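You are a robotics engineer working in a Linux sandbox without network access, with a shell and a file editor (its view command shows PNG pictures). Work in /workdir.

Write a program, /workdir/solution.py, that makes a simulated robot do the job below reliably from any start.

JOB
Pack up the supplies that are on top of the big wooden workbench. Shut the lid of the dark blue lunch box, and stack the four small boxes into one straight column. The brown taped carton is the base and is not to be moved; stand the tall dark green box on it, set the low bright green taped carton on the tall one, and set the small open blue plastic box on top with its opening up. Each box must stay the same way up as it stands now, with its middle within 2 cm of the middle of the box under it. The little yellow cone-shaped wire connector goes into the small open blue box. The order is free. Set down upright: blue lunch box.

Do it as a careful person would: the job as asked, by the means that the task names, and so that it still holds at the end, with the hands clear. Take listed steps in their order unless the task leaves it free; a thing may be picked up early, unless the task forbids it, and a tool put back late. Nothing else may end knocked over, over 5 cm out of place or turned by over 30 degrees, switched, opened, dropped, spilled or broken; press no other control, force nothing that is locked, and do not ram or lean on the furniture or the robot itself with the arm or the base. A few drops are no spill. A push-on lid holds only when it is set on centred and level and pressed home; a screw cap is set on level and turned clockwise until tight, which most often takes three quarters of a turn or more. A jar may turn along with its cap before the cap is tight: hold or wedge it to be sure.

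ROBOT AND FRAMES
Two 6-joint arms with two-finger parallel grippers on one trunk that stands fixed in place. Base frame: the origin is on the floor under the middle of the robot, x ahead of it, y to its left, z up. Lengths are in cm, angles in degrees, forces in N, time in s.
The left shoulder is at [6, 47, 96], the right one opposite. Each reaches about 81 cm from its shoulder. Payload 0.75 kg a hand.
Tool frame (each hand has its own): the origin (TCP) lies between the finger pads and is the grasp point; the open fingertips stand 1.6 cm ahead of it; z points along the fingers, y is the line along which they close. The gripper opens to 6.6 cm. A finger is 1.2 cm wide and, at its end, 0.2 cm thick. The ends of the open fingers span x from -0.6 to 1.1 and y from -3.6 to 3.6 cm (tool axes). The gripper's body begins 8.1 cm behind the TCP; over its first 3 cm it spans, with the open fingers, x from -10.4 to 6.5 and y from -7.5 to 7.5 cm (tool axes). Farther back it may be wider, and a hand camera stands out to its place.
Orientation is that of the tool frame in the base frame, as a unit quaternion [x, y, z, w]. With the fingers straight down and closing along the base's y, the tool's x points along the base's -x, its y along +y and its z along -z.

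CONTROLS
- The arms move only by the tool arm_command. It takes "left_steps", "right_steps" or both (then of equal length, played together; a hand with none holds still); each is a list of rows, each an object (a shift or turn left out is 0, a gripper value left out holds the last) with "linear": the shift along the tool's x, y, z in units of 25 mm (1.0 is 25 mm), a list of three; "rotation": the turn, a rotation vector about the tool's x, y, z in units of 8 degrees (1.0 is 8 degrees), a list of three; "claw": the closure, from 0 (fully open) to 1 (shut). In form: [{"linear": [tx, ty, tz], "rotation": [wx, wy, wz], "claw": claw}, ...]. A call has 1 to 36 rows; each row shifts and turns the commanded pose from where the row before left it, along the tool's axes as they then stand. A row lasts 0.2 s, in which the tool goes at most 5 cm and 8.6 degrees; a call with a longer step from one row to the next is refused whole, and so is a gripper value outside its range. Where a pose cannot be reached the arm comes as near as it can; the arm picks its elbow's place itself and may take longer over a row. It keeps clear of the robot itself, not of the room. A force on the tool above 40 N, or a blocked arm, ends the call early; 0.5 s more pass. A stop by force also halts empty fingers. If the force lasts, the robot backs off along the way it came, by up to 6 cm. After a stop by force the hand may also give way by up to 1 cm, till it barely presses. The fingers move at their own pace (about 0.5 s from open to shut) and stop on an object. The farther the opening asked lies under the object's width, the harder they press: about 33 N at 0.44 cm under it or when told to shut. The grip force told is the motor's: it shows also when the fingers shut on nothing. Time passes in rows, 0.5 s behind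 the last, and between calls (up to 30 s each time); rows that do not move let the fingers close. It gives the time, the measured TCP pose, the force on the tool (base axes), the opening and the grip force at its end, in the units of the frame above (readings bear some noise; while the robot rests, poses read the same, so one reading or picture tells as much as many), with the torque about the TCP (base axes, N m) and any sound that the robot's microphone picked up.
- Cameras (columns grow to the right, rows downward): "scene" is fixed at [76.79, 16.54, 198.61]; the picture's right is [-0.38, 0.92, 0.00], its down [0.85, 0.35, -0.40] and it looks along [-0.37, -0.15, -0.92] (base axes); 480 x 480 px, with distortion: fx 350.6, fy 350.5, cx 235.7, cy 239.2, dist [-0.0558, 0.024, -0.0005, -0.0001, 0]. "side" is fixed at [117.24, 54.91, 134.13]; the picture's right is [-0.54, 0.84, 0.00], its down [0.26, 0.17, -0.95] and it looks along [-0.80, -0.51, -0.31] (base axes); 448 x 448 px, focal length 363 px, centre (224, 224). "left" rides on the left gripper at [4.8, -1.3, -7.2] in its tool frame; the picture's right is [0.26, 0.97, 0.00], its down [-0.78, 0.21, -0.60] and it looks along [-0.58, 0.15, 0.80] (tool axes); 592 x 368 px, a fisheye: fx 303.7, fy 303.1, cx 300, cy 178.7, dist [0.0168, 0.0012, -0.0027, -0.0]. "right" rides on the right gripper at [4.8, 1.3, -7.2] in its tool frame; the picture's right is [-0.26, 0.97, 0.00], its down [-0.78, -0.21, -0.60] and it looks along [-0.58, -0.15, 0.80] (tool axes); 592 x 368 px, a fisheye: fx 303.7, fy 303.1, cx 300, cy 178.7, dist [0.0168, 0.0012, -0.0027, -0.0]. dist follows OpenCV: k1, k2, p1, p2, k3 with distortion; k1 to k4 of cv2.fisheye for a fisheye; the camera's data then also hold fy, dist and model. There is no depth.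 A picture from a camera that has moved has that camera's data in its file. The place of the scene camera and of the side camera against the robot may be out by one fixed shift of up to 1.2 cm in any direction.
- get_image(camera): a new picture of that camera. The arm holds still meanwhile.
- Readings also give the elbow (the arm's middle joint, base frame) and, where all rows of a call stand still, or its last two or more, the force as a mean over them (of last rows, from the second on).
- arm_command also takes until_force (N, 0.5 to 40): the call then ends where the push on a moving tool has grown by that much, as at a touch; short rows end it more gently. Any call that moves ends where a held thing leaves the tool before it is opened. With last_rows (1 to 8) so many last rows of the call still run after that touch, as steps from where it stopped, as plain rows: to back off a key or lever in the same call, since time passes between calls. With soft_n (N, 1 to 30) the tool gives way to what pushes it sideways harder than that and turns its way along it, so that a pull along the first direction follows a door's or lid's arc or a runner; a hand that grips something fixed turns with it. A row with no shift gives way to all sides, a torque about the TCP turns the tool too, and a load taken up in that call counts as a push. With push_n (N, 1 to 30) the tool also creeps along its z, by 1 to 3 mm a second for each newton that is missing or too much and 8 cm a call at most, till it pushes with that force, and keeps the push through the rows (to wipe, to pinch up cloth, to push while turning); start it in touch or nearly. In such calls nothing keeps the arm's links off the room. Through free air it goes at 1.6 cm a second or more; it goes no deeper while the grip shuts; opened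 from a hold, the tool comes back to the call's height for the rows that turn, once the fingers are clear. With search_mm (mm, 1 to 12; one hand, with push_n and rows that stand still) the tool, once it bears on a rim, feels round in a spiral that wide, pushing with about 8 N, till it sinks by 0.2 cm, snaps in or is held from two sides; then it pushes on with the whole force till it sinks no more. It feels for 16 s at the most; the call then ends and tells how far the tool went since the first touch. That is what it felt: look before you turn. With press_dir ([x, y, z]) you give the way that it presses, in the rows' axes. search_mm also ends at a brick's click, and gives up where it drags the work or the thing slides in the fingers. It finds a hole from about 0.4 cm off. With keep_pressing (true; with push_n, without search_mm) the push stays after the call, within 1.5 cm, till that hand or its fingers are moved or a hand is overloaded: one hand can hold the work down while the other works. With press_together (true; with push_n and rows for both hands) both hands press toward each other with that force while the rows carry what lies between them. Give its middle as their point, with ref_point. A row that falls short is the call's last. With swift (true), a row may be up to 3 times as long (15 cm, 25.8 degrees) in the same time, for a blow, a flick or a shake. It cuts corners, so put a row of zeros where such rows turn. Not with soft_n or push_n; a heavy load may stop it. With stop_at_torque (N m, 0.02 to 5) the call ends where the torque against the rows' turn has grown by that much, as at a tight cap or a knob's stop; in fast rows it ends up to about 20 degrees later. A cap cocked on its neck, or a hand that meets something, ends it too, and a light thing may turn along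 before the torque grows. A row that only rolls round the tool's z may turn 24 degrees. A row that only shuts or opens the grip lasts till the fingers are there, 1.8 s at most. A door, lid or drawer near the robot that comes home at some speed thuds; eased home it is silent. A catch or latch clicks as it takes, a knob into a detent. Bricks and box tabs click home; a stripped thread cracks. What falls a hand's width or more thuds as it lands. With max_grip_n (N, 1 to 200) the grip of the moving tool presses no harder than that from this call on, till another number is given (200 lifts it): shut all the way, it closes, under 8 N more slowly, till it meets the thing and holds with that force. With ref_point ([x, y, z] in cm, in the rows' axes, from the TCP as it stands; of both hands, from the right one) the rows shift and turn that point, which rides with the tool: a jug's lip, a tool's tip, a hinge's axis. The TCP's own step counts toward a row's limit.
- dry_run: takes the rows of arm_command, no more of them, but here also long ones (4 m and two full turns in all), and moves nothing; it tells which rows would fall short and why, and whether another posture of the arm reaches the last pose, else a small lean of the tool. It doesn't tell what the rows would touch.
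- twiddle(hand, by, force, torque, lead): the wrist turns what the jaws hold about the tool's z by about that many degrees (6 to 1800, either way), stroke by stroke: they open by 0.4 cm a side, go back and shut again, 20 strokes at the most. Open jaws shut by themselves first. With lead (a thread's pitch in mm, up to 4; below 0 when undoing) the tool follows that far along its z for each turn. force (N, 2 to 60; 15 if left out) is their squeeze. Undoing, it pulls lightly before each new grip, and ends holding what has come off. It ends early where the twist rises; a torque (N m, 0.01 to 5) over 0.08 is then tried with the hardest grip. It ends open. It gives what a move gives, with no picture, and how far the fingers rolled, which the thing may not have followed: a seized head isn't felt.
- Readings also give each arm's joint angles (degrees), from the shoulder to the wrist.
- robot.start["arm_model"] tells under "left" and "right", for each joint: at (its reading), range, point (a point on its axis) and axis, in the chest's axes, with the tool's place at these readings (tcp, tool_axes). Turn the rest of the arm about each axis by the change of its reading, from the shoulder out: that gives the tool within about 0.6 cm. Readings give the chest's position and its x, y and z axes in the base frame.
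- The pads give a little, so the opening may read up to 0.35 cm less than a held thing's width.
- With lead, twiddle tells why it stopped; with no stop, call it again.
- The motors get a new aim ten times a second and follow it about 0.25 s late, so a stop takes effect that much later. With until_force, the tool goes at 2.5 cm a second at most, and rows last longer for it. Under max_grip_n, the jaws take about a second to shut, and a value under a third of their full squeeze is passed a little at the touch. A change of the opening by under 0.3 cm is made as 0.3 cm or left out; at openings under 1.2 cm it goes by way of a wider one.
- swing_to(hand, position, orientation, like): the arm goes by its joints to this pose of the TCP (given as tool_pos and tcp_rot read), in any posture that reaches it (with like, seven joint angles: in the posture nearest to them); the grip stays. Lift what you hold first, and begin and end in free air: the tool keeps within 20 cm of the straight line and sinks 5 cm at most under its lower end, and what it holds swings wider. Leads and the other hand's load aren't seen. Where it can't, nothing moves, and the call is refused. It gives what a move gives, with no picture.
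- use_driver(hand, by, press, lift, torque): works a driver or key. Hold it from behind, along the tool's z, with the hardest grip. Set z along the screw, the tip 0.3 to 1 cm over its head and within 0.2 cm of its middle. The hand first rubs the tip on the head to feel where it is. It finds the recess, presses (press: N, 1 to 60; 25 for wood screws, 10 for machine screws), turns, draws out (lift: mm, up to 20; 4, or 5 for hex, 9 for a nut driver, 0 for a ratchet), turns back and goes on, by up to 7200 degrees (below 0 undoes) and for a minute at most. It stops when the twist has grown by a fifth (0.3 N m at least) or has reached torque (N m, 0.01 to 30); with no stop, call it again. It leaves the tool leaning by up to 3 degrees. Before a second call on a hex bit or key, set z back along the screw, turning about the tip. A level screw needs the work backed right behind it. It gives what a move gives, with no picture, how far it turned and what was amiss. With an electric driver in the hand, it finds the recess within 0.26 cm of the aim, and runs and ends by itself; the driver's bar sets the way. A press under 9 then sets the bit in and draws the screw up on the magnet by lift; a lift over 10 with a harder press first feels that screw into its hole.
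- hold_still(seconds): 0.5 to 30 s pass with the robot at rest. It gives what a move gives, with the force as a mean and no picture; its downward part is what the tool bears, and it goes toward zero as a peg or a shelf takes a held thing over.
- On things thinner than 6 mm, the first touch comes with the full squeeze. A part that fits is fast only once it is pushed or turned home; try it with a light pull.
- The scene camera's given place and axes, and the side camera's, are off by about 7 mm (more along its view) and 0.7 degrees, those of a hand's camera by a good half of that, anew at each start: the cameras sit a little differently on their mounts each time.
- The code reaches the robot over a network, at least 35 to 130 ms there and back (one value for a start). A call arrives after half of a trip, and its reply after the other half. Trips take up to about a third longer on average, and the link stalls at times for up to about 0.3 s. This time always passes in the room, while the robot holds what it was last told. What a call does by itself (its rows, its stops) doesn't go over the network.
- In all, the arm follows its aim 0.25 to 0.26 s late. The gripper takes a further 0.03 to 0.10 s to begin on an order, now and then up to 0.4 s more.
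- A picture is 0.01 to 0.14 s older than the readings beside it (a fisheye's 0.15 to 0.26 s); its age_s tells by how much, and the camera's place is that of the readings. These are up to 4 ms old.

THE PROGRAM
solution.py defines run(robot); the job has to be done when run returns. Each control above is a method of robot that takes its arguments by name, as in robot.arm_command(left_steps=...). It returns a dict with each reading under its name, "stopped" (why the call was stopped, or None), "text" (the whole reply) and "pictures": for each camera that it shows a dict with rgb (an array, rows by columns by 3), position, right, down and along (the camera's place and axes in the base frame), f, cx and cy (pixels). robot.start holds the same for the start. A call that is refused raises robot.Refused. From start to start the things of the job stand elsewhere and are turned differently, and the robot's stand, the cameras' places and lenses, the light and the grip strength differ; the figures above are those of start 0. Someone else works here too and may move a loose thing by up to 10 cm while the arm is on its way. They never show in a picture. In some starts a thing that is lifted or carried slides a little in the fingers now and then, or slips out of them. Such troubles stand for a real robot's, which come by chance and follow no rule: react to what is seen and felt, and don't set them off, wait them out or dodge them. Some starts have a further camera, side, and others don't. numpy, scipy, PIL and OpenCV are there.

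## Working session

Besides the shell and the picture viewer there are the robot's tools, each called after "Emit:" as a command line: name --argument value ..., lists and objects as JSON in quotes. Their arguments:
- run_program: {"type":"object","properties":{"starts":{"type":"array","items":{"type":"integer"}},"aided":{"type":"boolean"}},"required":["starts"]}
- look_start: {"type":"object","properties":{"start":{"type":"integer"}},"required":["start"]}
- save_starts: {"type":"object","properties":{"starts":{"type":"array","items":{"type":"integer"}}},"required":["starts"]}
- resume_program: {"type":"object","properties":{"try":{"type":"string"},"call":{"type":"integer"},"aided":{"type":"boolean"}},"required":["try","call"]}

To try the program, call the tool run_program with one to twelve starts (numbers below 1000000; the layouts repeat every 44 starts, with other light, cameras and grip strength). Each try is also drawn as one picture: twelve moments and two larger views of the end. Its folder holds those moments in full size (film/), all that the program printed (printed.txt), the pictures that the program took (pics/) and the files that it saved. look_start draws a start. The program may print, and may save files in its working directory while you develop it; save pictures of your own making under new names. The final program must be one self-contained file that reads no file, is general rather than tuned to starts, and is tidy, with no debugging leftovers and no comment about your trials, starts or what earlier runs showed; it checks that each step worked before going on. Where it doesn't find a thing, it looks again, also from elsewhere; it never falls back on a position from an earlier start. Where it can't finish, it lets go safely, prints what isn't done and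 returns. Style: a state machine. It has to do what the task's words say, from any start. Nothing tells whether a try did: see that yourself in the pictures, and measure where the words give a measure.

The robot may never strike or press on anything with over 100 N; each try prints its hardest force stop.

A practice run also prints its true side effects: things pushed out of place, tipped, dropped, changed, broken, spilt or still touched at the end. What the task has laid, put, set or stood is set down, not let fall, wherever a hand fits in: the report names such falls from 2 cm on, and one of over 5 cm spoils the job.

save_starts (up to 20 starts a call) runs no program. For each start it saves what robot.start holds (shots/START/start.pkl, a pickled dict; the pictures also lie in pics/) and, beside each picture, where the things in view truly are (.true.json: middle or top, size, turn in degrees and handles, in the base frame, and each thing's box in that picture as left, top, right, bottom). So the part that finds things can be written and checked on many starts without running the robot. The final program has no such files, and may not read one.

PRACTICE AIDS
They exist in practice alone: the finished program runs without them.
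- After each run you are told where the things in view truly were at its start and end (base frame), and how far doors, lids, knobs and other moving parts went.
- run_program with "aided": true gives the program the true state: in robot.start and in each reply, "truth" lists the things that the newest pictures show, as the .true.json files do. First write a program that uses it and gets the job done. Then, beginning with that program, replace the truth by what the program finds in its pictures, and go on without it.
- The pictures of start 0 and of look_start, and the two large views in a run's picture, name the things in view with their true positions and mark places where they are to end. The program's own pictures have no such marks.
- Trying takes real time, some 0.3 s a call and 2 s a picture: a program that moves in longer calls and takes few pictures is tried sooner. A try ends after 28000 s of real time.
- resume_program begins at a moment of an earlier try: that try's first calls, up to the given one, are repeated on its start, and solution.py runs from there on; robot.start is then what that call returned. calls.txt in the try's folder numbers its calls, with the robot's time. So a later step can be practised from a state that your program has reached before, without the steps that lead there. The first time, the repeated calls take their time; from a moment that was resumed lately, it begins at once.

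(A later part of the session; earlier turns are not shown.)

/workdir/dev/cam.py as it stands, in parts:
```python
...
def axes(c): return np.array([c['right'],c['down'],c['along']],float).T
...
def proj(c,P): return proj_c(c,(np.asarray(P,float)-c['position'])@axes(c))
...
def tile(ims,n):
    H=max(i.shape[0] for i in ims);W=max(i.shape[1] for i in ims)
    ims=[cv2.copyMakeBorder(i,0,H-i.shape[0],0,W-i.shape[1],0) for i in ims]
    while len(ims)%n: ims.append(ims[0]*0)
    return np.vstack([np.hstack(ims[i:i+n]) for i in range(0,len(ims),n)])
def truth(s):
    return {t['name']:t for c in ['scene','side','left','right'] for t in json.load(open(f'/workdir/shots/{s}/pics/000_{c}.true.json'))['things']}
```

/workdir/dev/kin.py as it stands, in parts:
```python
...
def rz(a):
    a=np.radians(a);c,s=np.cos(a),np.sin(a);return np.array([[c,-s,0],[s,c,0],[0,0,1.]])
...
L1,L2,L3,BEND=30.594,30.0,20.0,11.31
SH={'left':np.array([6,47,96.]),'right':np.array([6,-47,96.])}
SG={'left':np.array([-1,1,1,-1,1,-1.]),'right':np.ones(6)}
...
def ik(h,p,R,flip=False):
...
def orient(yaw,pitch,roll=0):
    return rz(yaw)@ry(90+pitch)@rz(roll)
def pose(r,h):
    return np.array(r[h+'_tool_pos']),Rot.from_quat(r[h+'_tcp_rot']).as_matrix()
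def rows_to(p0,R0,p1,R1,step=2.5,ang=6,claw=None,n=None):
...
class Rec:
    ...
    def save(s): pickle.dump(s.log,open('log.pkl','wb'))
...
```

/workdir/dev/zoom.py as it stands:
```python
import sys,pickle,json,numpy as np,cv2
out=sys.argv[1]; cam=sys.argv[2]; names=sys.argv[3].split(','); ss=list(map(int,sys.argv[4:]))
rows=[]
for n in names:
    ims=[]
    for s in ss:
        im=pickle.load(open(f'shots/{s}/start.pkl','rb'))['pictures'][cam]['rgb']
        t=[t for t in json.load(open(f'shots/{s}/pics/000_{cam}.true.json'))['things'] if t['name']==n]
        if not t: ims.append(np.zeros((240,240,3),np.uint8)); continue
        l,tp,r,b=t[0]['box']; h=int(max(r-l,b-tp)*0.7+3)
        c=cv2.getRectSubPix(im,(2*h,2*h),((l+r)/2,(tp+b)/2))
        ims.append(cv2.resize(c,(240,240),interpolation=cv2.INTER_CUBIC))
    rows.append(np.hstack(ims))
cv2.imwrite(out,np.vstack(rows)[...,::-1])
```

View /workdir/dev/a.png

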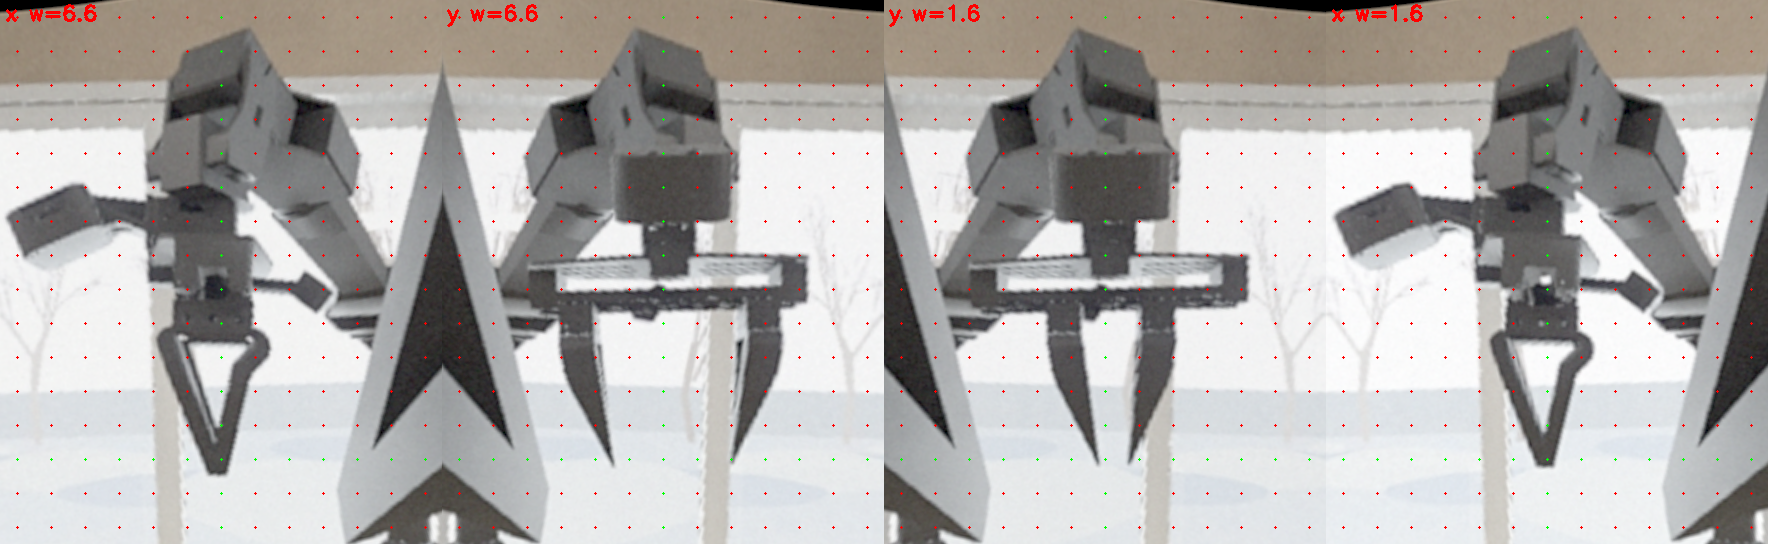

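```bash
cd /workdir; cat > dev/core0.py <<'E'
def turn(axis, deg):
    a = np.radians(np.asarray(deg, float))
    i, j = (axis + 1) % 3, (axis + 2) % 3
    m = np.zeros(a.shape + (3, 3))
    m[..., axis, axis] = 1
    m[..., i, i] = m[..., j, j] = np.cos(a)
    m[..., j, i], m[..., i, j] = np.sin(a), -np.sin(a)
    return m
def fkv(h,q):
    q=np.asarray(q,float); A=turn(2,q[...,0]); E=SH[h]+(A@turn(1,q[...,1]+BEND))[...,2]*L1
    F=A@turn(1,q[...,1]+q[...,2]); W=E+F[...,2]*L2; R=F@turn(2,q[...,3])@turn(1,q[...,4])@turn(2,q[...,5])
    return E,W,W+R[...,2]*L3,R
def can(h,q7): return np.delete(np.array(q7,float),2)*SG[h]
def hand_pts(w):
    P=[]
    for d in (0,2,4,6,7.5):
        for sx in(-1,1):
            for sy in(-1,1): P.append((.25+sx*(.55+.31*d),sy*(w/2+.2+min(.4*d,3)),1.6-d,0))
    for y in np.linspace(-6,6,7): P.append((0,y,-9.5,2.8))
    P+=[(5,0,-8,2.5),(-1,0,-14,3.5),(-9,0,-12,3.5),(0,0,-19,4.5)]
    return np.array(P)
def clear(h,qs,T,w=6.6):
    E,W,p,R=fkv(h,qs); H=hand_pts(w)
    P=p[:,None]+np.einsum('nij,kj->nki',R,H[:,:3]); f=np.linspace(0,1,8)[None,:,None]
    P=np.concatenate([P,E[:,None]*(1-f)+W[:,None]*f],1); rad=np.r_[H[:,3],np.full(8,4.)]
    d=(P[...,2]-90-rad).min()
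    for c,s,yaw in T:
        e=np.abs((P-c)@rz(yaw))-np.array(s)/2
        d=min(d,(np.linalg.norm(np.maximum(e,0),axis=-1)+np.minimum(e.max(-1),0)-rad).min())
    return d
E
cat > dev/e4.py <<'E'
CAM={'left':np.array([4.8,-1.3,-7.2]),'right':np.array([4.8,1.3,-7.2])}
def run(robot):
    b=Rec(robot); tr={t['name']:t for t in robot.start['truth'] if t['centre'][0]<76}
    T=[(np.array(t['centre']),t['size'],t['yaw']) for t in tr.values() if 'size' in t]
    pv=tr['lunch box lid']['pivot']; T.append((np.array([pv[0]+3,pv[1],99.5]),[24,22,19],0))
    rng=np.random.default_rng(int(robot.start['pictures']['scene']['position'][0]*100))
    def go(h,q):
        q0=can(h,b.last[h+'_joint angles']); n=int(np.ceil(np.abs(q-q0).max()/4))+1
        qs=q0+(q-q0)*np.linspace(0,1,n+1)[:,None]; 
        if clear(h,qs,T)<3.0: return False
        _,_,p,R=fkv(h,qs); rows=[]; pp,RR=cmd[h]
        for i in range(1,n+1): rows+=rows_to(pp,RR,p[i],R[i],step=4.5,ang=8); pp,RR=p[i],R[i]
        for i in range(0,len(rows),36): r=b.arm_command(**{h+'_steps':rows[i:i+36]})
        cmd[h]=pp,RR
        e=can(h,r[h+'_joint angles'])-q
        print(h,q0.round(0),'->',q.round(0),'err',e.round(1),r['stopped'])
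        if np.abs(e).max()>6: sw(h,q)
        return True
    def sw(h,q):
        _,_,p,R=fkv(h,q); b.swing_to(hand=h,position=p.tolist(),orientation=Rot.from_matrix(R).as_quat().tolist(),like=np.insert(q*SG[h],2,0).tolist()); cmd[h]=p,R
    cmd={}
    home=lambda h:np.array([10 if h=='left' else -10,-25,85,0,100,0.])
    for h in('left','right'): sw(h,can(h,b.last[h+'_joint angles'])+[0,-6,0,0,0,0])
    for h in('left','right'): go(h,home(h))
    b.get_image(camera='scene')
    for h,names in(('left',['wall box','box of brads','box of brads','box of cabinet screws','wire connector']),('right',['screw box','box of cabinet screws','screw box','lunch box'])):
        got=0
        for it in range(600):
            t=tr[names[got%len(names)]]; c=np.array(t['centre']); rad=np.degrees(np.arctan2(*(c-SH[h])[1::-1]))
            yaw=rng.choice([0,rad])+rng.normal()*6; pitch=rng.uniform(22,70); R=orient(yaw,pitch)
            dist=rng.uniform(19,32)+(5 if t['name']=='screw box' else 0); a=np.radians(rng.uniform(15,24))
            p=c-R@(CAM[h]+dist*np.array([-np.sin(a),0,np.cos(a)]))
            qs=[can(h,q) for q in(ik(h,p,R),ik(h,p,R,True)) if q is not None]
            if not qs: continue
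            q=min(qs,key=lambda q:abs(q[3]))
            if abs(q[4])<8 or q[4]>120 or q[2]>150 or not go(h,q): continue
            b.get_image(camera=h); got+=1
            if got>=14: break
        if not go(h,home(h)):
            q=can(h,b.last[h+'_joint angles'])+[0,-20,0,0,0,0]; go(h,q); go(h,home(h))
    b.save()
E
cat dev/kin.py dev/core0.py dev/e4.py > solution.py
```

```text
(no output)
```

Emit:
run_program --starts '[3,10,18,27]' --aided true

```text
start 3: the program crashed; ended at 31 s after 19 calls; force stops 0; side effects: none; picture: runs/007_start3/film.png
truly, at the start (base frame, cm): lunch box lid middle [42.8, -39.0, 101.0], turned to 105.0 degrees (shut 0.0, open 105.0); screw box middle [64.8, -17.7, 97.5], turned 0.0 degrees; box of cabinet screws middle [58.1, -1.7, 93.0], turned -125.0 degrees; box of brads middle [65.8, 16.8, 92.0], turned 0.0 degrees; wall box middle [57.3, 30.6, 93.5], turned 0.0 degrees; wire connector middle [46.9, 12.1, 91.2], turned -42.0 degrees
truly, at the end (base frame, cm): lunch box lid middle [42.8, -39.0, 101.0], turned to 105.0 degrees (shut 0.0, open 105.0); screw box middle [64.8, -17.7, 97.5], turned 0.0 degrees; box of cabinet screws middle [58.1, -1.7, 93.0], turned -125.0 degrees; box of brads middle [65.8, 16.8, 92.0], turned 0.0 degrees; wall box middle [57.3, 30.6, 93.5], turned 0.0 degrees; wire connector middle [46.9, 12.1, 91.2], turned -42.0 degrees; lunch box middle [54.0, -39.0, 92.1], turned 90.0 degrees; wire connector middle [82.0, 2.1, 97.3], turned -90.0 degrees; junction box middle [82.0, -0.5, 93.1], turned -90.0 degrees; drywall patch middle [82.0, 17.0, 90.6], turned -85.0 degrees; drilled drawer front middle [81.0, -22.0, 90.9], turned -90.0 degrees; hanging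 cleat first screw middle [79.2, -48.0, 95.1], slid to 0.0 (shut 0.0, open 1.8)
truly, parts that move: lunch box lid turns from 0 (shut) to 105 (open) degrees: 105 at the start, 105 to 105 on the way, 105 at the end; hanging cleat first screw slides from 0 (shut) to 18 (open) mm: 0 at the start, 0 to 0 on the way, 0 at the end
left [ -0. -22.  84.  -0. 114.  -0.] -> [ 10. -25.  85.   0. 100.   0.] err [-0.1  1.1  0.3 -0.2  0.5  0.1] None
right [ 60.  18.  33.   0. 126.  60.] -> [-10. -25.  85.   0. 100.   0.] err [-0.1  1.7 -0.3  0.3  0.3  0. ] None
left [ 10. -24.  85.  -0. 100.   0.] -> [-24.  -7. 102.  10.  59. -21.] err [ 0.3 -0.1 -0.2 -0.3  0.6  0.1] None
left [-23.  -7. 101.   9.  60. -21.] -> [-42.  18.  83.  33.  53. -58.] err [ 0.4  0.3  0.9 -0.6  0.1  0.5] None
left [-42.  19.  84.  33.  53. -58.] -> [-38.  26.  75.  33.  51. -55.] err [-0.1  0.6  0.4 -0.3  0.4 -0.1] None
left [-38.  27.  75.  32.  51. -55.] -> [-38.  24.  89. -33.  18.  40.] err [-0.2  2.7 -0.5  1.2  0.7 -1.1] None
right [-10. -24.  85.  -0. 100.   0.] -> [ 37.  18.  55. -17.  80.  33.] err [-0.3  0.5 -0.1  0.5  0.9 -0.3] None
right [ 37.  18.  55. -16.  81.  32.] -> [ 52.  37.  42. -23.  77.  44.] err [-0.2  0.   1.4  0.6  0.  -0. ] None
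right [ 52.  37.  44. -22.  77.  44.] -> [28. -2. 83. -4. 65.  7.] err [0.  1.8 0.4 0.  0.1 0. ] None
Traceback (most recent call last):
  File "solution.py", line 113, in run
    t=tr[names[got%len(names)]]; c=np.array(t['centre']); rad=np.degrees(np.arctan2(*(c-SH[h])[1::-1]))
      ~~^^^^^^^^^^^^^^^^^^^^^^^
KeyError: 'lunch box'

start 10: the program ran to its end; ended at 94 s after 51 calls; force stops 1, the hardest at 40 N; side effects: none; picture: runs/007_start10/film.png
truly, at the start (base frame, cm): lunch box lid middle [47.8, -34.0, 101.0], turned to 105.0 degrees (shut 0.0, open 105.0); screw box middle [62.6, -18.0, 97.5], turned 0.0 degrees; box of cabinet screws middle [62.2, 2.0, 93.0], turned -46.0 degrees; box of brads middle [62.7, 18.9, 92.0], turned 0.0 degrees; wall box middle [69.1, 45.7, 93.5], turned 0.0 degrees; wire connector middle [57.3, 36.7, 91.2], turned -49.0 degrees; lunch box middle [59.0, -34.0, 92.1], turned 90.0 degrees
truly, at the end (base frame, cm): lunch box lid middle [47.8, -34.0, 101.0], turned to 105.0 degrees (shut 0.0, open 105.0); screw box middle [62.6, -18.0, 97.5], turned 0.0 degrees; box of cabinet screws middle [62.2, 2.0, 93.0], turned -46.0 degrees; box of brads middle [62.7, 18.9, 92.0], turned 0.0 degrees; wall box middle [69.1, 45.7, 93.5], turned 0.0 degrees; wire connector middle [57.3, 36.7, 91.2], turned -49.0 degrees; lunch box middle [59.0, -34.0, 92.1], turned 90.0 degrees
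truly, parts that move: lunch box lid turns from 0 (shut) to 105 (open) degrees: 105 at the start, 105 to 105 on the way, 105 at the end
28.] -> [-39.  12. 104.  18.  11. -20.] err [-0.   0.3  1.   1.6  0.4 -1.7] None
left [-40.  12. 105.  20.  11. -22.] -> [ -8.  -9. 124.  -7.  21.  10.] err [-0.5  1.7 -0.1  1.1 -0.5 -1.3] None
left [ -9.  -8. 124.  -6.  21.   8.] -> [ 0. 20. 70. -0. 62.  0.] err [-0.2  0.1  1.4 -0.1 -0.7  0.2] None
left [-0. 20. 71. -0. 61.  1.] -> [-26.  15.  61.   1.  81.  -2.] err [ 0.1  2.   1.6 -0.2 -0.6  0.2] None
left [-26.  17.  62.   1.  80.  -2.] -> [-40.  16.  96.  45.  40. -68.] err [ 0.1  0.7 -0.4 -0.5  0.3  0.7] None
left [-40.  17.  95.  45.  40. -68.] -> [-61.  38.  37.  36.  86. -62.] err [ 0.1  0.7  0.5 -0.2 -0.1 -0. ] None
left [-61.  39.  38.  35.  86. -62.] -> [-19.   0.  92.  12.  67. -30.] err [-0.3  2.3 -0.6  0.1  0.4  0.1] None
left [-19.   3.  92.  12.  67. -30.] -> [  1.  -1. 101.  -2.  39.   2.] err [-0.3  2.  -0.1  0.2  0.3 -0.3] None
left [  0.   1. 101.  -1.  39.   2.] -> [-27.   6.  84.   2.  59.  -5.] err [ 0.2  0.3  1.  -0.1 -0.3  0.1] None
left [-26.   6.  85.   2.  59.  -4.] -> [-37.  10.  99.  34.  38. -51.] err [ 0.2  0.4 -0.4 -0.8  0.4  0.6] None
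left [-37.  11.  98.  33.  38. -51.] -> [-56.  30.  69.  45.  56. -70.] err [ 0.1  0.7  0.3 -0.5  0.1  0.3] None
left [-56.  31.  70.  45.  56. -70.] -> [ 10. -25.  85.   0. 100.   0.] err [-0.3  1.1  0.   0.1 -0.3 -0.5] None
right [-10. -24.  85.   0. 100.  -0.] -> [ 50.   3.  77. -26.  79.  52.] err [-0.5  0.   1.   0.6  0.3 -0.4] None
right [ 50.   3.  78. -25.  79.  52.] -> [ 66.  34.  60. -49.  69.  78.] err [-0.2  0.4  0.8  0.6  0.4 -0.6] None
right [ 66.  34.  61. -49.  69.  77.] -> [ 69.  -0. 110. -66.  67. 101.] err [-0.2  2.2 -0.3  0.3 -0.1 -0. ] None
right [ 69.   2. 110. -66.  67. 101.] -> [ 52. -15. 132. -64.  54. 100.] err [ 0.4  1.9 -0.3  0.   0.3 -0.1] None
right [ 52. -13. 131. -64.  54. 100.] -> [ 64.  -6. 128. -79.  53. 111.] err [-0.3  0.1  0.7  0.9  0.2 -0.5] None
right [ 64.  -6. 129. -78.  53. 111.] -> [ 55.  49.  33. -34.  70.  54.] err [ 0.2  0.4  1.3 -0.3 -0.4  0.5] None
right [ 55.  50.  34. -34.  70.  55.] -> [ 59.  -4. 101. -46.  64.  75.] err [ -4.3  52.4 -61.2  11.2   5.2 -18.5] stopped in row 3 (right hand): the force on the tool passed its limit at 40 N (the readings are from after the stop); the commanded pose is now the measured one
right [ 59.  -2. 101. -45.  64.  74.] -> [ 59. -22. 101. -45.  64.  74.] err [-0.1  1.8  0.1  0.3  0.2  0. ] None
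right [ 59. -20. 101. -45.  64.  74.] -> [-10. -25.  85.   0. 100.   0.] err [ 0.3  1.3  1.1 -0.2 -0.4  0.2] None

start 18: the program ran to its end; ended at 77 s after 41 calls; force stops 0; side effects: none; picture: runs/007_start18/film.png
truly, at the start (base frame, cm): lunch box lid middle [42.8, -34.0, 101.0], turned to 105.0 degrees (shut 0.0, open 105.0); screw box middle [49.2, 1.9, 97.5], turned 0.0 degrees; box of cabinet screws middle [58.5, 6.9, 93.0], turned 90.0 degrees; box of brads middle [61.2, 24.7, 92.0], turned 0.0 degrees; wall box middle [48.4, 25.8, 93.5], turned 0.0 degrees; wire connector middle [48.0, 31.9, 91.2], turned 37.0 degrees; lunch box middle [54.0, -34.0, 92.1], turned 90.0 degrees
truly, at the end (base frame, cm): lunch box lid middle [42.8, -34.0, 101.0], turned to 105.0 degrees (shut 0.0, open 105.0); screw box middle [49.2, 1.9, 97.5], turned 0.0 degrees; box of cabinet screws middle [58.5, 6.9, 93.0], turned 90.0 degrees; box of brads middle [61.2, 24.7, 92.0], turned 0.0 degrees; wall box middle [48.4, 25.8, 93.5], turned 0.0 degrees; wire connector middle [48.0, 31.9, 91.2], turned 37.0 degrees; lunch box middle [54.0, -34.0, 92.1], turned 90.0 degrees
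truly, parts that move: lunch box lid turns from 0 (shut) to 105 (open) degrees: 105 at the start, 105 to 105 on the way, 105 at the end
left [ -0. -24.  91.  -0. 109.  -0.] -> [ 10. -25.  85.   0. 100.   0.] err [-0.3  1.   0.7 -0.   0.5 -0.1] None
right [ -0. -24.  91.   0. 109.   0.] -> [-10. -25.  85.   0. 100.   0.] err [ 0.6  1.3  0.7 -0.1  0.6  0.2] None
left [ 10. -24.  86.  -0. 100.  -0.] -> [-20. -28. 141. -21.  18.  25.] err [-0.1  1.1 -0.   1.4  0.6 -1.5] None
left [-20. -27. 141. -19.  19.  24.] -> [-20.  18.  67.  -2.  75.   5.] err [-0.1  0.1  1.1 -0.1 -0.4  0.3] None
left [-20.  18.  68.  -2.  75.   5.] -> [-30.  11.  77.  12.  71. -32.] err [ 0.3  2.2  0.3 -0.3 -0.1  0.3] None
left [-30.  14.  78.  12.  71. -31.] -> [-31.  22.  69. -10.  60.  20.] err [ 0.3  0.3  0.6  0.2  0.6 -0.2] None
left [-31.  23.  69. -10.  61.  20.] -> [-47. -29. 136.  42.  49. -70.] err [ 0.4  1.5 -0.4 -1.   0.1  0.6] None
left [-47. -27. 136.  42.  49. -69.] -> [ -55.   -6.  132.   73.   47. -109.] err [ 0.3 -0.   0.6 -0.8  0.2  0.6] None
left [ -54.   -6.  133.   72.   47. -108.] -> [-21. -20. 129.   2.  24.  -2.] err [-0.2  1.5  0.7  0.7  0.7 -0.7] None
left [-22. -18. 129.   2.  25.  -3.] -> [-32.  10.  87.  19.  58. -40.] err [ 0.1 -0.   1.2 -0.  -0.6  0.1] None
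left [-32.  10.  88.  19.  57. -39.] -> [-30.  31.  53.  -9.  75.  24.] err [-0.1  0.5  0.6  0.2 -0.  -0.3] None
left [-30.  31.  53.  -9.  75.  24.] -> [-15. -33. 129.  -5.  46.   8.] err [-0.2  1.2 -0.2  0.1  0.5  0. ] None
left [-15. -32. 129.  -5.  47.   8.] -> [-21. -17. 122. -10.  37.  15.] err [ 0.4 -0.1  0.7 -0.   0.6 -0. ] None
left [-20. -17. 123. -10.  37.  15.] -> [-39.   6.  85.  26.  68. -53.] err [ 0.2 -0.   1.2 -0.6 -0.5  0.5] None
left [-39.   6.  86.  25.  68. -53.] -> [-32.   3.  86.  15.  67. -33.] err [-0.4  2.3  0.1  0.3  0.5 -0.2] None
left [-33.   6.  86.  15.  68. -33.] -> [-40.  -2. 101.   8.  40. -11.] err [ 0.3  2.1 -0.   0.2  0.4 -0.2] None
left [-40.   1. 101.   8.  40. -12.] -> [ 10. -25.  85.   0. 100.   0.] err [-0.6  1.1  1.1  0.4 -0.5 -0.3] None
right [-10. -24.  85.  -0. 100.   0.] -> [ 79.  24.  64. -47.  82.  81.] err [-0.2  0.4  0.5  0.6  0.2 -0.2] None
right [ 79.  24.  65. -46.  82.  81.] -> [ 70.  40.  57. -53.  67.  82.] err [ 0.2  0.5  0.4  0.7  0.3 -0.5] None
right [ 70.  41.  58. -53.  67.  81.] -> [ 84.  35.  45. -49.  97.  82.] err [-0.1  3.1  0.6  0.3 -0.3 -0.2] None
right [ 84.  38.  45. -48.  96.  82.] -> [-10. -25.  85.   0. 100.   0.] err [ 0.4  1.3  0.  -0.3  0.   0.4] None

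start 27: the program crashed; ended at 86 s after 41 calls; force stops 0; side effects: none; picture: runs/007_start27/film.png
truly, at the start (base frame, cm): lunch box lid middle [42.8, -39.0, 101.0], turned to 105.0 degrees (shut 0.0, open 105.0); screw box middle [49.4, -12.7, 97.5], turned 0.0 degrees; box of cabinet screws middle [50.0, -2.0, 93.0], turned -110.0 degrees; box of brads middle [55.1, 16.6, 92.0], turned 0.0 degrees; wall box middle [53.0, 41.3, 93.5], turned 0.0 degrees; wire connector middle [56.5, 9.7, 91.2], turned 82.0 degrees
truly, at the end (base frame, cm): lunch box lid middle [42.8, -39.0, 101.0], turned to 105.0 degrees (shut 0.0, open 105.0); screw box middle [49.4, -12.7, 97.5], turned 0.0 degrees; box of cabinet screws middle [50.0, -2.0, 93.0], turned -110.0 degrees; box of brads middle [55.1, 16.6, 92.0], turned 0.0 degrees; wall box middle [53.0, 41.3, 93.5], turned 0.0 degrees; wire connector middle [56.5, 9.7, 91.2], turned 82.0 degrees; lunch box middle [54.0, -39.0, 92.1], turned 90.0 degrees
truly, parts that move: lunch box lid turns from 0 (shut) to 105 (open) degrees: 105 at the start, 105 to 105 on the way, 105 at the end
.2  0.2] None
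left [ 10. -24.  85.  -0. 100.   0.] -> [ -6. -11. 111.   1.  52.  -2.] err [ 0.2  0.1 -0.3 -0.1  0.7  0.2] None
left [ -6. -11. 110.   1.  53.  -2.] -> [-46.   7.  92.  27.  58. -54.] err [ 0.4  0.2  0.7 -0.8 -0.1  0.7] None
left [-46.   8.  93.  26.  58. -53.] -> [-34.  -2. 113.  12.  29. -17.] err [-0.3  2.2 -0.   0.8  0.5 -0.8] None
left [-34.   0. 113.  13.  30. -18.] -> [-65.  30.  62.  36.  69. -67.] err [ 0.1  0.2  1.  -0.4 -0.4  0. ] None
left [-65.  30.  63.  36.  69. -67.] -> [-52.  20.  84.  39.  55. -69.] err [-0.1  2.6 -0.1 -0.5  0.3  0.2] None
left [-52.  22.  84.  39.  55. -68.] -> [  3. -27. 121. -12.  50.  19.] err [-0.5  1.4  0.1  0.6  0.1 -0.6] None
left [  2. -26. 121. -11.  50.  19.] -> [-48.   2. 114.  57.  35. -79.] err [ 0.2  0.   0.8 -0.4  0.2  0.2] None
left [-47.   2. 115.  57.  35. -79.] -> [-28.   3.  89.  -4.  62.   9.] err [-0.   0.2  0.6 -0.   0.1  0.2] None
left [-28.   3.  89.  -4.  62.   9.] -> [-73.  37.  52.  46.  83. -82.] err [ 0.1  0.   0.8 -0.9 -0.3  0.4] None
left [-73.  37.  52.  45.  82. -81.] -> [-35.  19.  70.   0.  67.  -1.] err [-0.3  2.6 -0.1  0.3  0.4 -0.5] None
left [-36.  22.  70.   1.  68.  -1.] -> [ -8.  -4.  97.   4.  65. -11.] err [-0.5  2.1 -0.3 -0.1  0.4  0. ] None
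left [ -9.  -2.  97.   4.  66. -11.] -> [-21. -13. 136. -87.  14.  96.] err [ 0.   1.6 -0.4  3.   0.1 -3. ] None
left [-21. -11. 136. -84.  14.  93.] -> [-51.   1.  90.  22.  72. -54.] err [ 0.2 -0.   0.7 -0.6 -0.2  0.5] None
left [-51.   1.  90.  21.  72. -53.] -> [-71.  34.  76.  65.  63. -98.] err [ 0.1  0.1  0.9 -0.8  0.1  0.4] None
left [-70.  34.  77.  65.  63. -98.] -> [ 10. -25.  85.   0. 100.   0.] err [-0.3  1.5 -0.5  0.3  0.2 -0. ] None
right [-10. -24.  85.   0. 100.   0.] -> [ 44. -14.  85.  -5.  85.  12.] err [-0.4  0.1  0.4  0.5  0.5 -0.3] None
right [ 43. -14.  86.  -5.  85.  12.] -> [ 63.  30.  43. -21.  95.  57.] err [-0.1 -0.   1.5  0.3 -0.5 -0.3] None
right [ 62.  30.  45. -21.  94.  57.] -> [ 78.   1. 108. -58.  71. 100.] err [-0.3  2.1 -0.5  0.7  0.2 -0.3] None
Traceback (most recent call last):
  File "solution.py", line 113, in run
    t=tr[names[got%len(names)]]; c=np.array(t['centre']); rad=np.degrees(np.arctan2(*(c-SH[h])[1::-1]))
      ~~^^^^^^^^^^^^^^^^^^^^^^^
KeyError: 'lunch box'
```

```bash
cd /workdir; cat > dev/stat.py <<'E'
from cam import *
from scipy.optimize import least_squares
import itertools
def truecam(s,cam):
    c=dict(pickle.load(open(f'/workdir/shots/{s}/start.pkl','rb'))['pictures'][cam])
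    th=[t for t in json.load(open(f'/workdir/shots/{s}/pics/000_{cam}.true.json'))['things'] if 'size' in t and t['name']!='wire connector' and t['name']!='lunch box']
    A=axes(c); H,W=c['rgb'].shape[:2]
    def mk(x):
        d=dict(c); B=Rot.from_rotvec(x[:3]*.012).as_matrix()@A; d['right'],d['down'],d['along']=B.T; d['position']=c['position']+x[3:]*1.0; return d
    def res(x):
        d=mk(x); r=list(x*.3)
        for t in th:
            P=np.array(t['centre'])+(np.array(list(itertools.product((-.5,.5),repeat=3)))*t['size'])@rz(t['yaw']).T
            uv=proj(d,P); b=np.r_[uv.min(0),uv.max(0)]
            if min(t['box'])>1 and max(t['box'])<W-2: r+=list(b-t['box'])
        return r
    o=least_squares(res,np.zeros(6),loss='soft_l1'); return mk(o.x),np.std(o.fun[6:]),o.fun[6:].reshape(-1,4).mean(0)
if __name__=='__main__':
    S={}
    for s in range(60):
        c,e,m=truecam(s,'scene'); T=truth(s); im=np.log(c['rgb'].astype(np.float32)+4)
        if s<4: print(e,m)
        def samp(P):
            uv=proj(c,P.reshape(-1,3)).astype(np.float32); v=cv2.remap(im,uv[None,:,0],uv[None,:,1],1)[0]
            return np.c_[v[:,0]-v[:,1],v[:,2]-v[:,1],v[:,1]]
        g=lambda xs,ys,zs:np.stack(np.meshgrid(xs,ys,zs),-1)
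        wood=samp(g(np.arange(52,72,.5),np.arange(-25,45,.5),[90.])); w=np.median(wood,0)
        S.setdefault('woodabs',[]).append(w[None]); S.setdefault('wood',[]).append(wood[::40]-w)
        def on(n,tag,xs,ys,zs):
            t=T[n]; S.setdefault(tag,[]).append(samp(np.array(t['centre'])+g(xs,ys,zs)@rz(t['yaw']).T)-w)
        l=np.linspace
        on('box of cabinet screws','brown',l(-4.5,4.5,6),[-2.4,2.4],[3]);on('box of cabinet screws','tape',l(-4.5,4.5,10),[0],[3])
        on('box of brads','green',l(-3.5,3.5,6),[-1.8,1.8],[2]);on('box of brads','tape2',l(-3.5,3.5,10),[0],[2])
        on('screw box','dark',l(-3.5,3.5,4),l(-2,2,3),[7.5]);on('wall box','blue',l(-4,4,4),l(-2,2,3),[3.5])
        on('wire connector','yellow',[0],[0],[-.5,0,.5])
        pv=T['lunch box lid']['pivot']; S.setdefault('navy',[]).append(samp(np.array(pv)+g(l(1,12,4),l(-8,8,4),[0]))-w)
    for k,v in S.items():
        v=np.concatenate(v); print(k.ljust(8),*[np.percentile(v[:,i],[2,16,50,84,98]).round(2) for i in range(3)])
E
mv dev/stat.py dev/cstat.py; python3 dev/cstat.py;  python3 dev/zoom.py dev/z1.png scene "screw box,box of cabinet screws,box of brads,wall box,wire connector" 0 1 5 6 8 11 28
```

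```text
0.44407028711232027 [-0.35568267 -0.25214892  0.32601752  0.34035808]
0.37451712900023915 [-0.32963564 -0.10760266  0.32214498  0.11336277]
0.5076801813972529 [-0.16900927 -0.23585961  0.16396049  0.32625484]
0.43903598172651515 [-0.26634409 -0.18640998  0.21029245  0.20962274]
woodabs  [0.06 0.09 0.12 0.13 0.15] [-0.29 -0.27 -0.26 -0.23 -0.22] [4.92 4.96 5.04 5.11 5.16]
wood     [-0.45 -0.03 -0.    0.01  0.06] [-0.17 -0.03  0.01  0.05  0.64] [-1.01 -0.22  0.    0.12  0.18]
brown    [0.04 0.05 0.06 0.07 0.08] [-0.09 -0.07 -0.06 -0.05 -0.04] [-0.25 -0.16 -0.11 -0.06 -0.02]
tape     [0.03 0.04 0.05 0.05 0.06] [-0.24 -0.22 -0.21 -0.2  -0.19] [-0.05 -0.01  0.03  0.07  0.12]
green    [-0.45 -0.43 -0.38 -0.34 -0.29] [-0.1  -0.08 -0.05 -0.03 -0.01] [-0.2  -0.16 -0.12 -0.08 -0.04]
tape2    [0.03 0.04 0.04 0.05 0.06] [-0.23 -0.22 -0.21 -0.2  -0.19] [-0.02  0.01  0.04  0.08  0.12]
dark     [-0.23 -0.22 -0.2  -0.19 -0.16] [0.15 0.17 0.19 0.2  0.22] [-0.83 -0.79 -0.74 -0.7  -0.64]
blue     [-1.13 -0.79 -0.63 -0.52 -0.43] [0.57 0.61 0.65 0.73 0.84] [-1.86 -1.61 -1.34 -0.82 -0.61]
yellow   [0.   0.02 0.03 0.06 0.1 ] [-0.92 -0.66 -0.51 -0.4  -0.33] [-0.41 -0.13  0.08  0.19  0.32]
navy     [-0.49 -0.43 -0.39 -0.35 -0.31] [0.65 0.69 0.72 0.76 0.8 ] [-1.3  -1.06 -0.77 -0.69 -0.61]Traceback (most recent call last):
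  File "/workdir/dev/zoom.py", line 10, in <module>
    l,tp,r,b=t[0]['box']; h=int(max(r-l,b-tp)*0.7+3)
             ~~~~^^^^^^^
KeyError: 'box'
```

View /workdir/dev/z1.png

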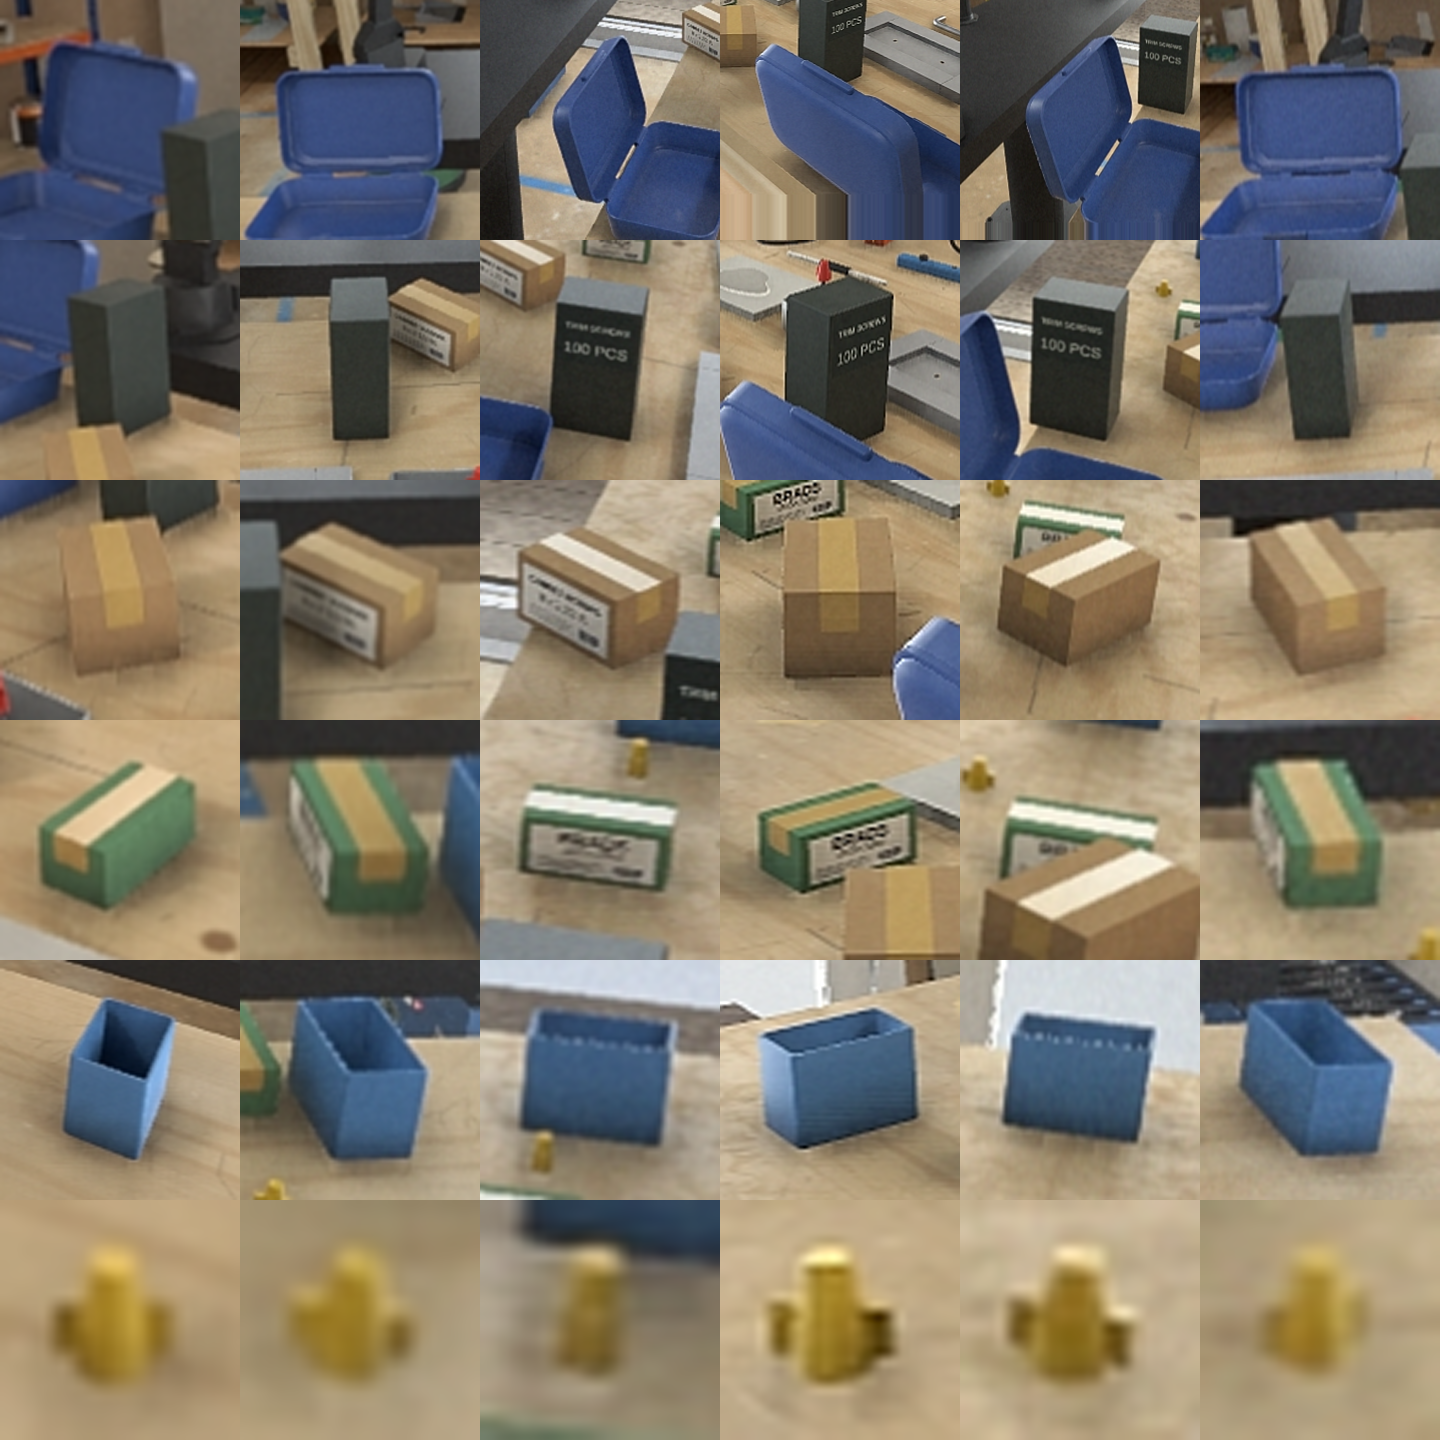

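```bash
cd /workdir; cat > dev/a4.py <<'E'
from cam import *
def chroma(rgb):
    im=np.log(cv2.GaussianBlur(rgb.astype(np.float32),(0,0),0.8)+4); u=im[...,0]-im[...,1]; v=im[...,2]-im[...,1]
    m=(u>0.03)&(u<0.22)&(v<-0.15)&(v>-0.4)&(rgb[...,1]>100); u0,v0=np.median(u[m]),np.median(v[m]); print(round(u0,3),round(v0,3),np.median(rgb[...,1][m]))
    return np.clip(np.dstack([128+(u-u0)*1000,128+0*u,128+(v-v0)*500]),0,255).astype(np.uint8)
ims=[]
for s in (1,8,28):
    ims.append(chroma(pickle.load(open(f'shots/{s}/start.pkl','rb'))['pictures']['scene']['rgb'])[112:])
import glob
for f in sorted(glob.glob('runs/007_start18/pics/*left.png'))[4:10:3]+sorted(glob.glob('runs/007_start10/pics/*right.png'))[2:3]:
    r=cv2.imread(f)[...,::-1].copy(); ims+=[r,chroma(r)]
cv2.imwrite('dev/a.png',tile([ims[i] for i in (0,1,2,3,5,7,4,6,8)],3)[...,::-1])
E
python3 dev/a4.py
```

```text
0.089 -0.228 154.0
0.141 -0.249 158.0
0.081 -0.23 122.0
0.141 -0.258 137.0
0.12 -0.227 156.0
0.124 -0.237 153.0
```

View /workdir/dev/a.png

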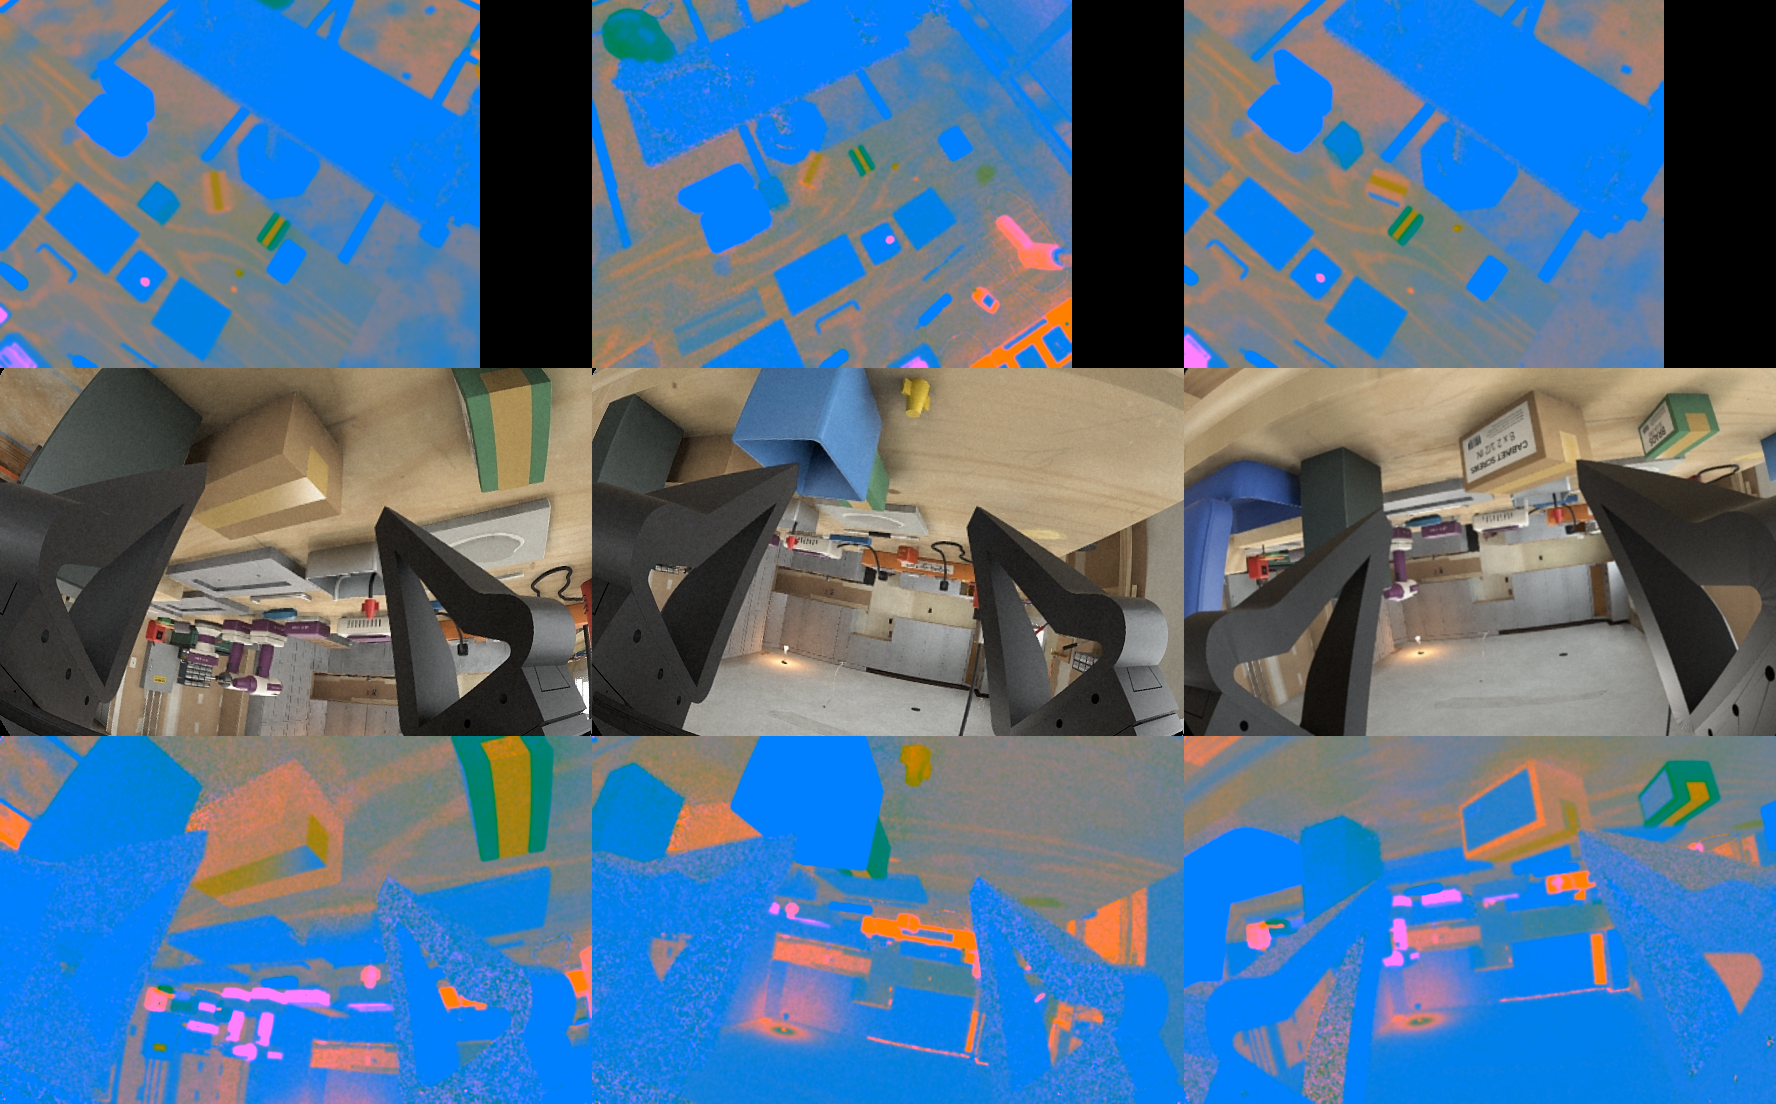

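```bash
cd /workdir; cat > dev/a5.py <<'E'
from cam import *
ims=[]
for s in range(60):
    st=pickle.load(open(f'shots/{s}/start.pkl','rb'))
    for h in ('left','right'):
        c=st['pictures'][h]; p,R=pose(st,h)
        if s<8: print(s,h,(R.T@(c['position']-p)).round(2),(R.T@axes(c))[:,2].round(3),c['f'],c['cx'],c['cy'],c['rgb'].shape,st[h+'_gripper_width'])
        if s<5:
          for sy in(-1,1):
            uv=proj(c,p+R@np.array([[.85,sy*3.3,1.6],[-.35,sy*3.3,1.6]]))
            im=cv2.resize(cv2.getRectSubPix(c['rgb'],(90,90),tuple(uv[0]+[0,25])),None,fx=4,fy=4,interpolation=cv2.INTER_CUBIC); im=(255*(im/255)**.6).astype(np.uint8)
            for q in uv: cv2.circle(im,tuple(((q-uv[0]-[0,25]+45)*4).astype(int)),3,(255,0,0),-1)
            ims.append(im)
cv2.imwrite('dev/a.png',tile(ims[:16],4)[...,::-1])
E
python3 dev/a5.py
```

```text
0 left [ 4.9  -1.23 -7.34] [-0.576  0.154  0.803] 303.7 300.0 178.7 (368, 592, 3) 6.61Traceback (most recent call last):
  File "/workdir/dev/a5.py", line 10, in <module>
    uv=proj(c,p+R@np.array([[.85,sy*3.3,1.6],[-.35,sy*3.3,1.6]]))
                ~^~~~~~~~~~~~~~~~~~~~~~~~~~~~~~~~~~~~~~~~~~~~~~~
ValueError: matmul: Input operand 1 has a mismatch in its core dimension 0, with gufunc signature (n?,k),(k,m?)->(n?,m?) (size 2 is different from 3)
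```

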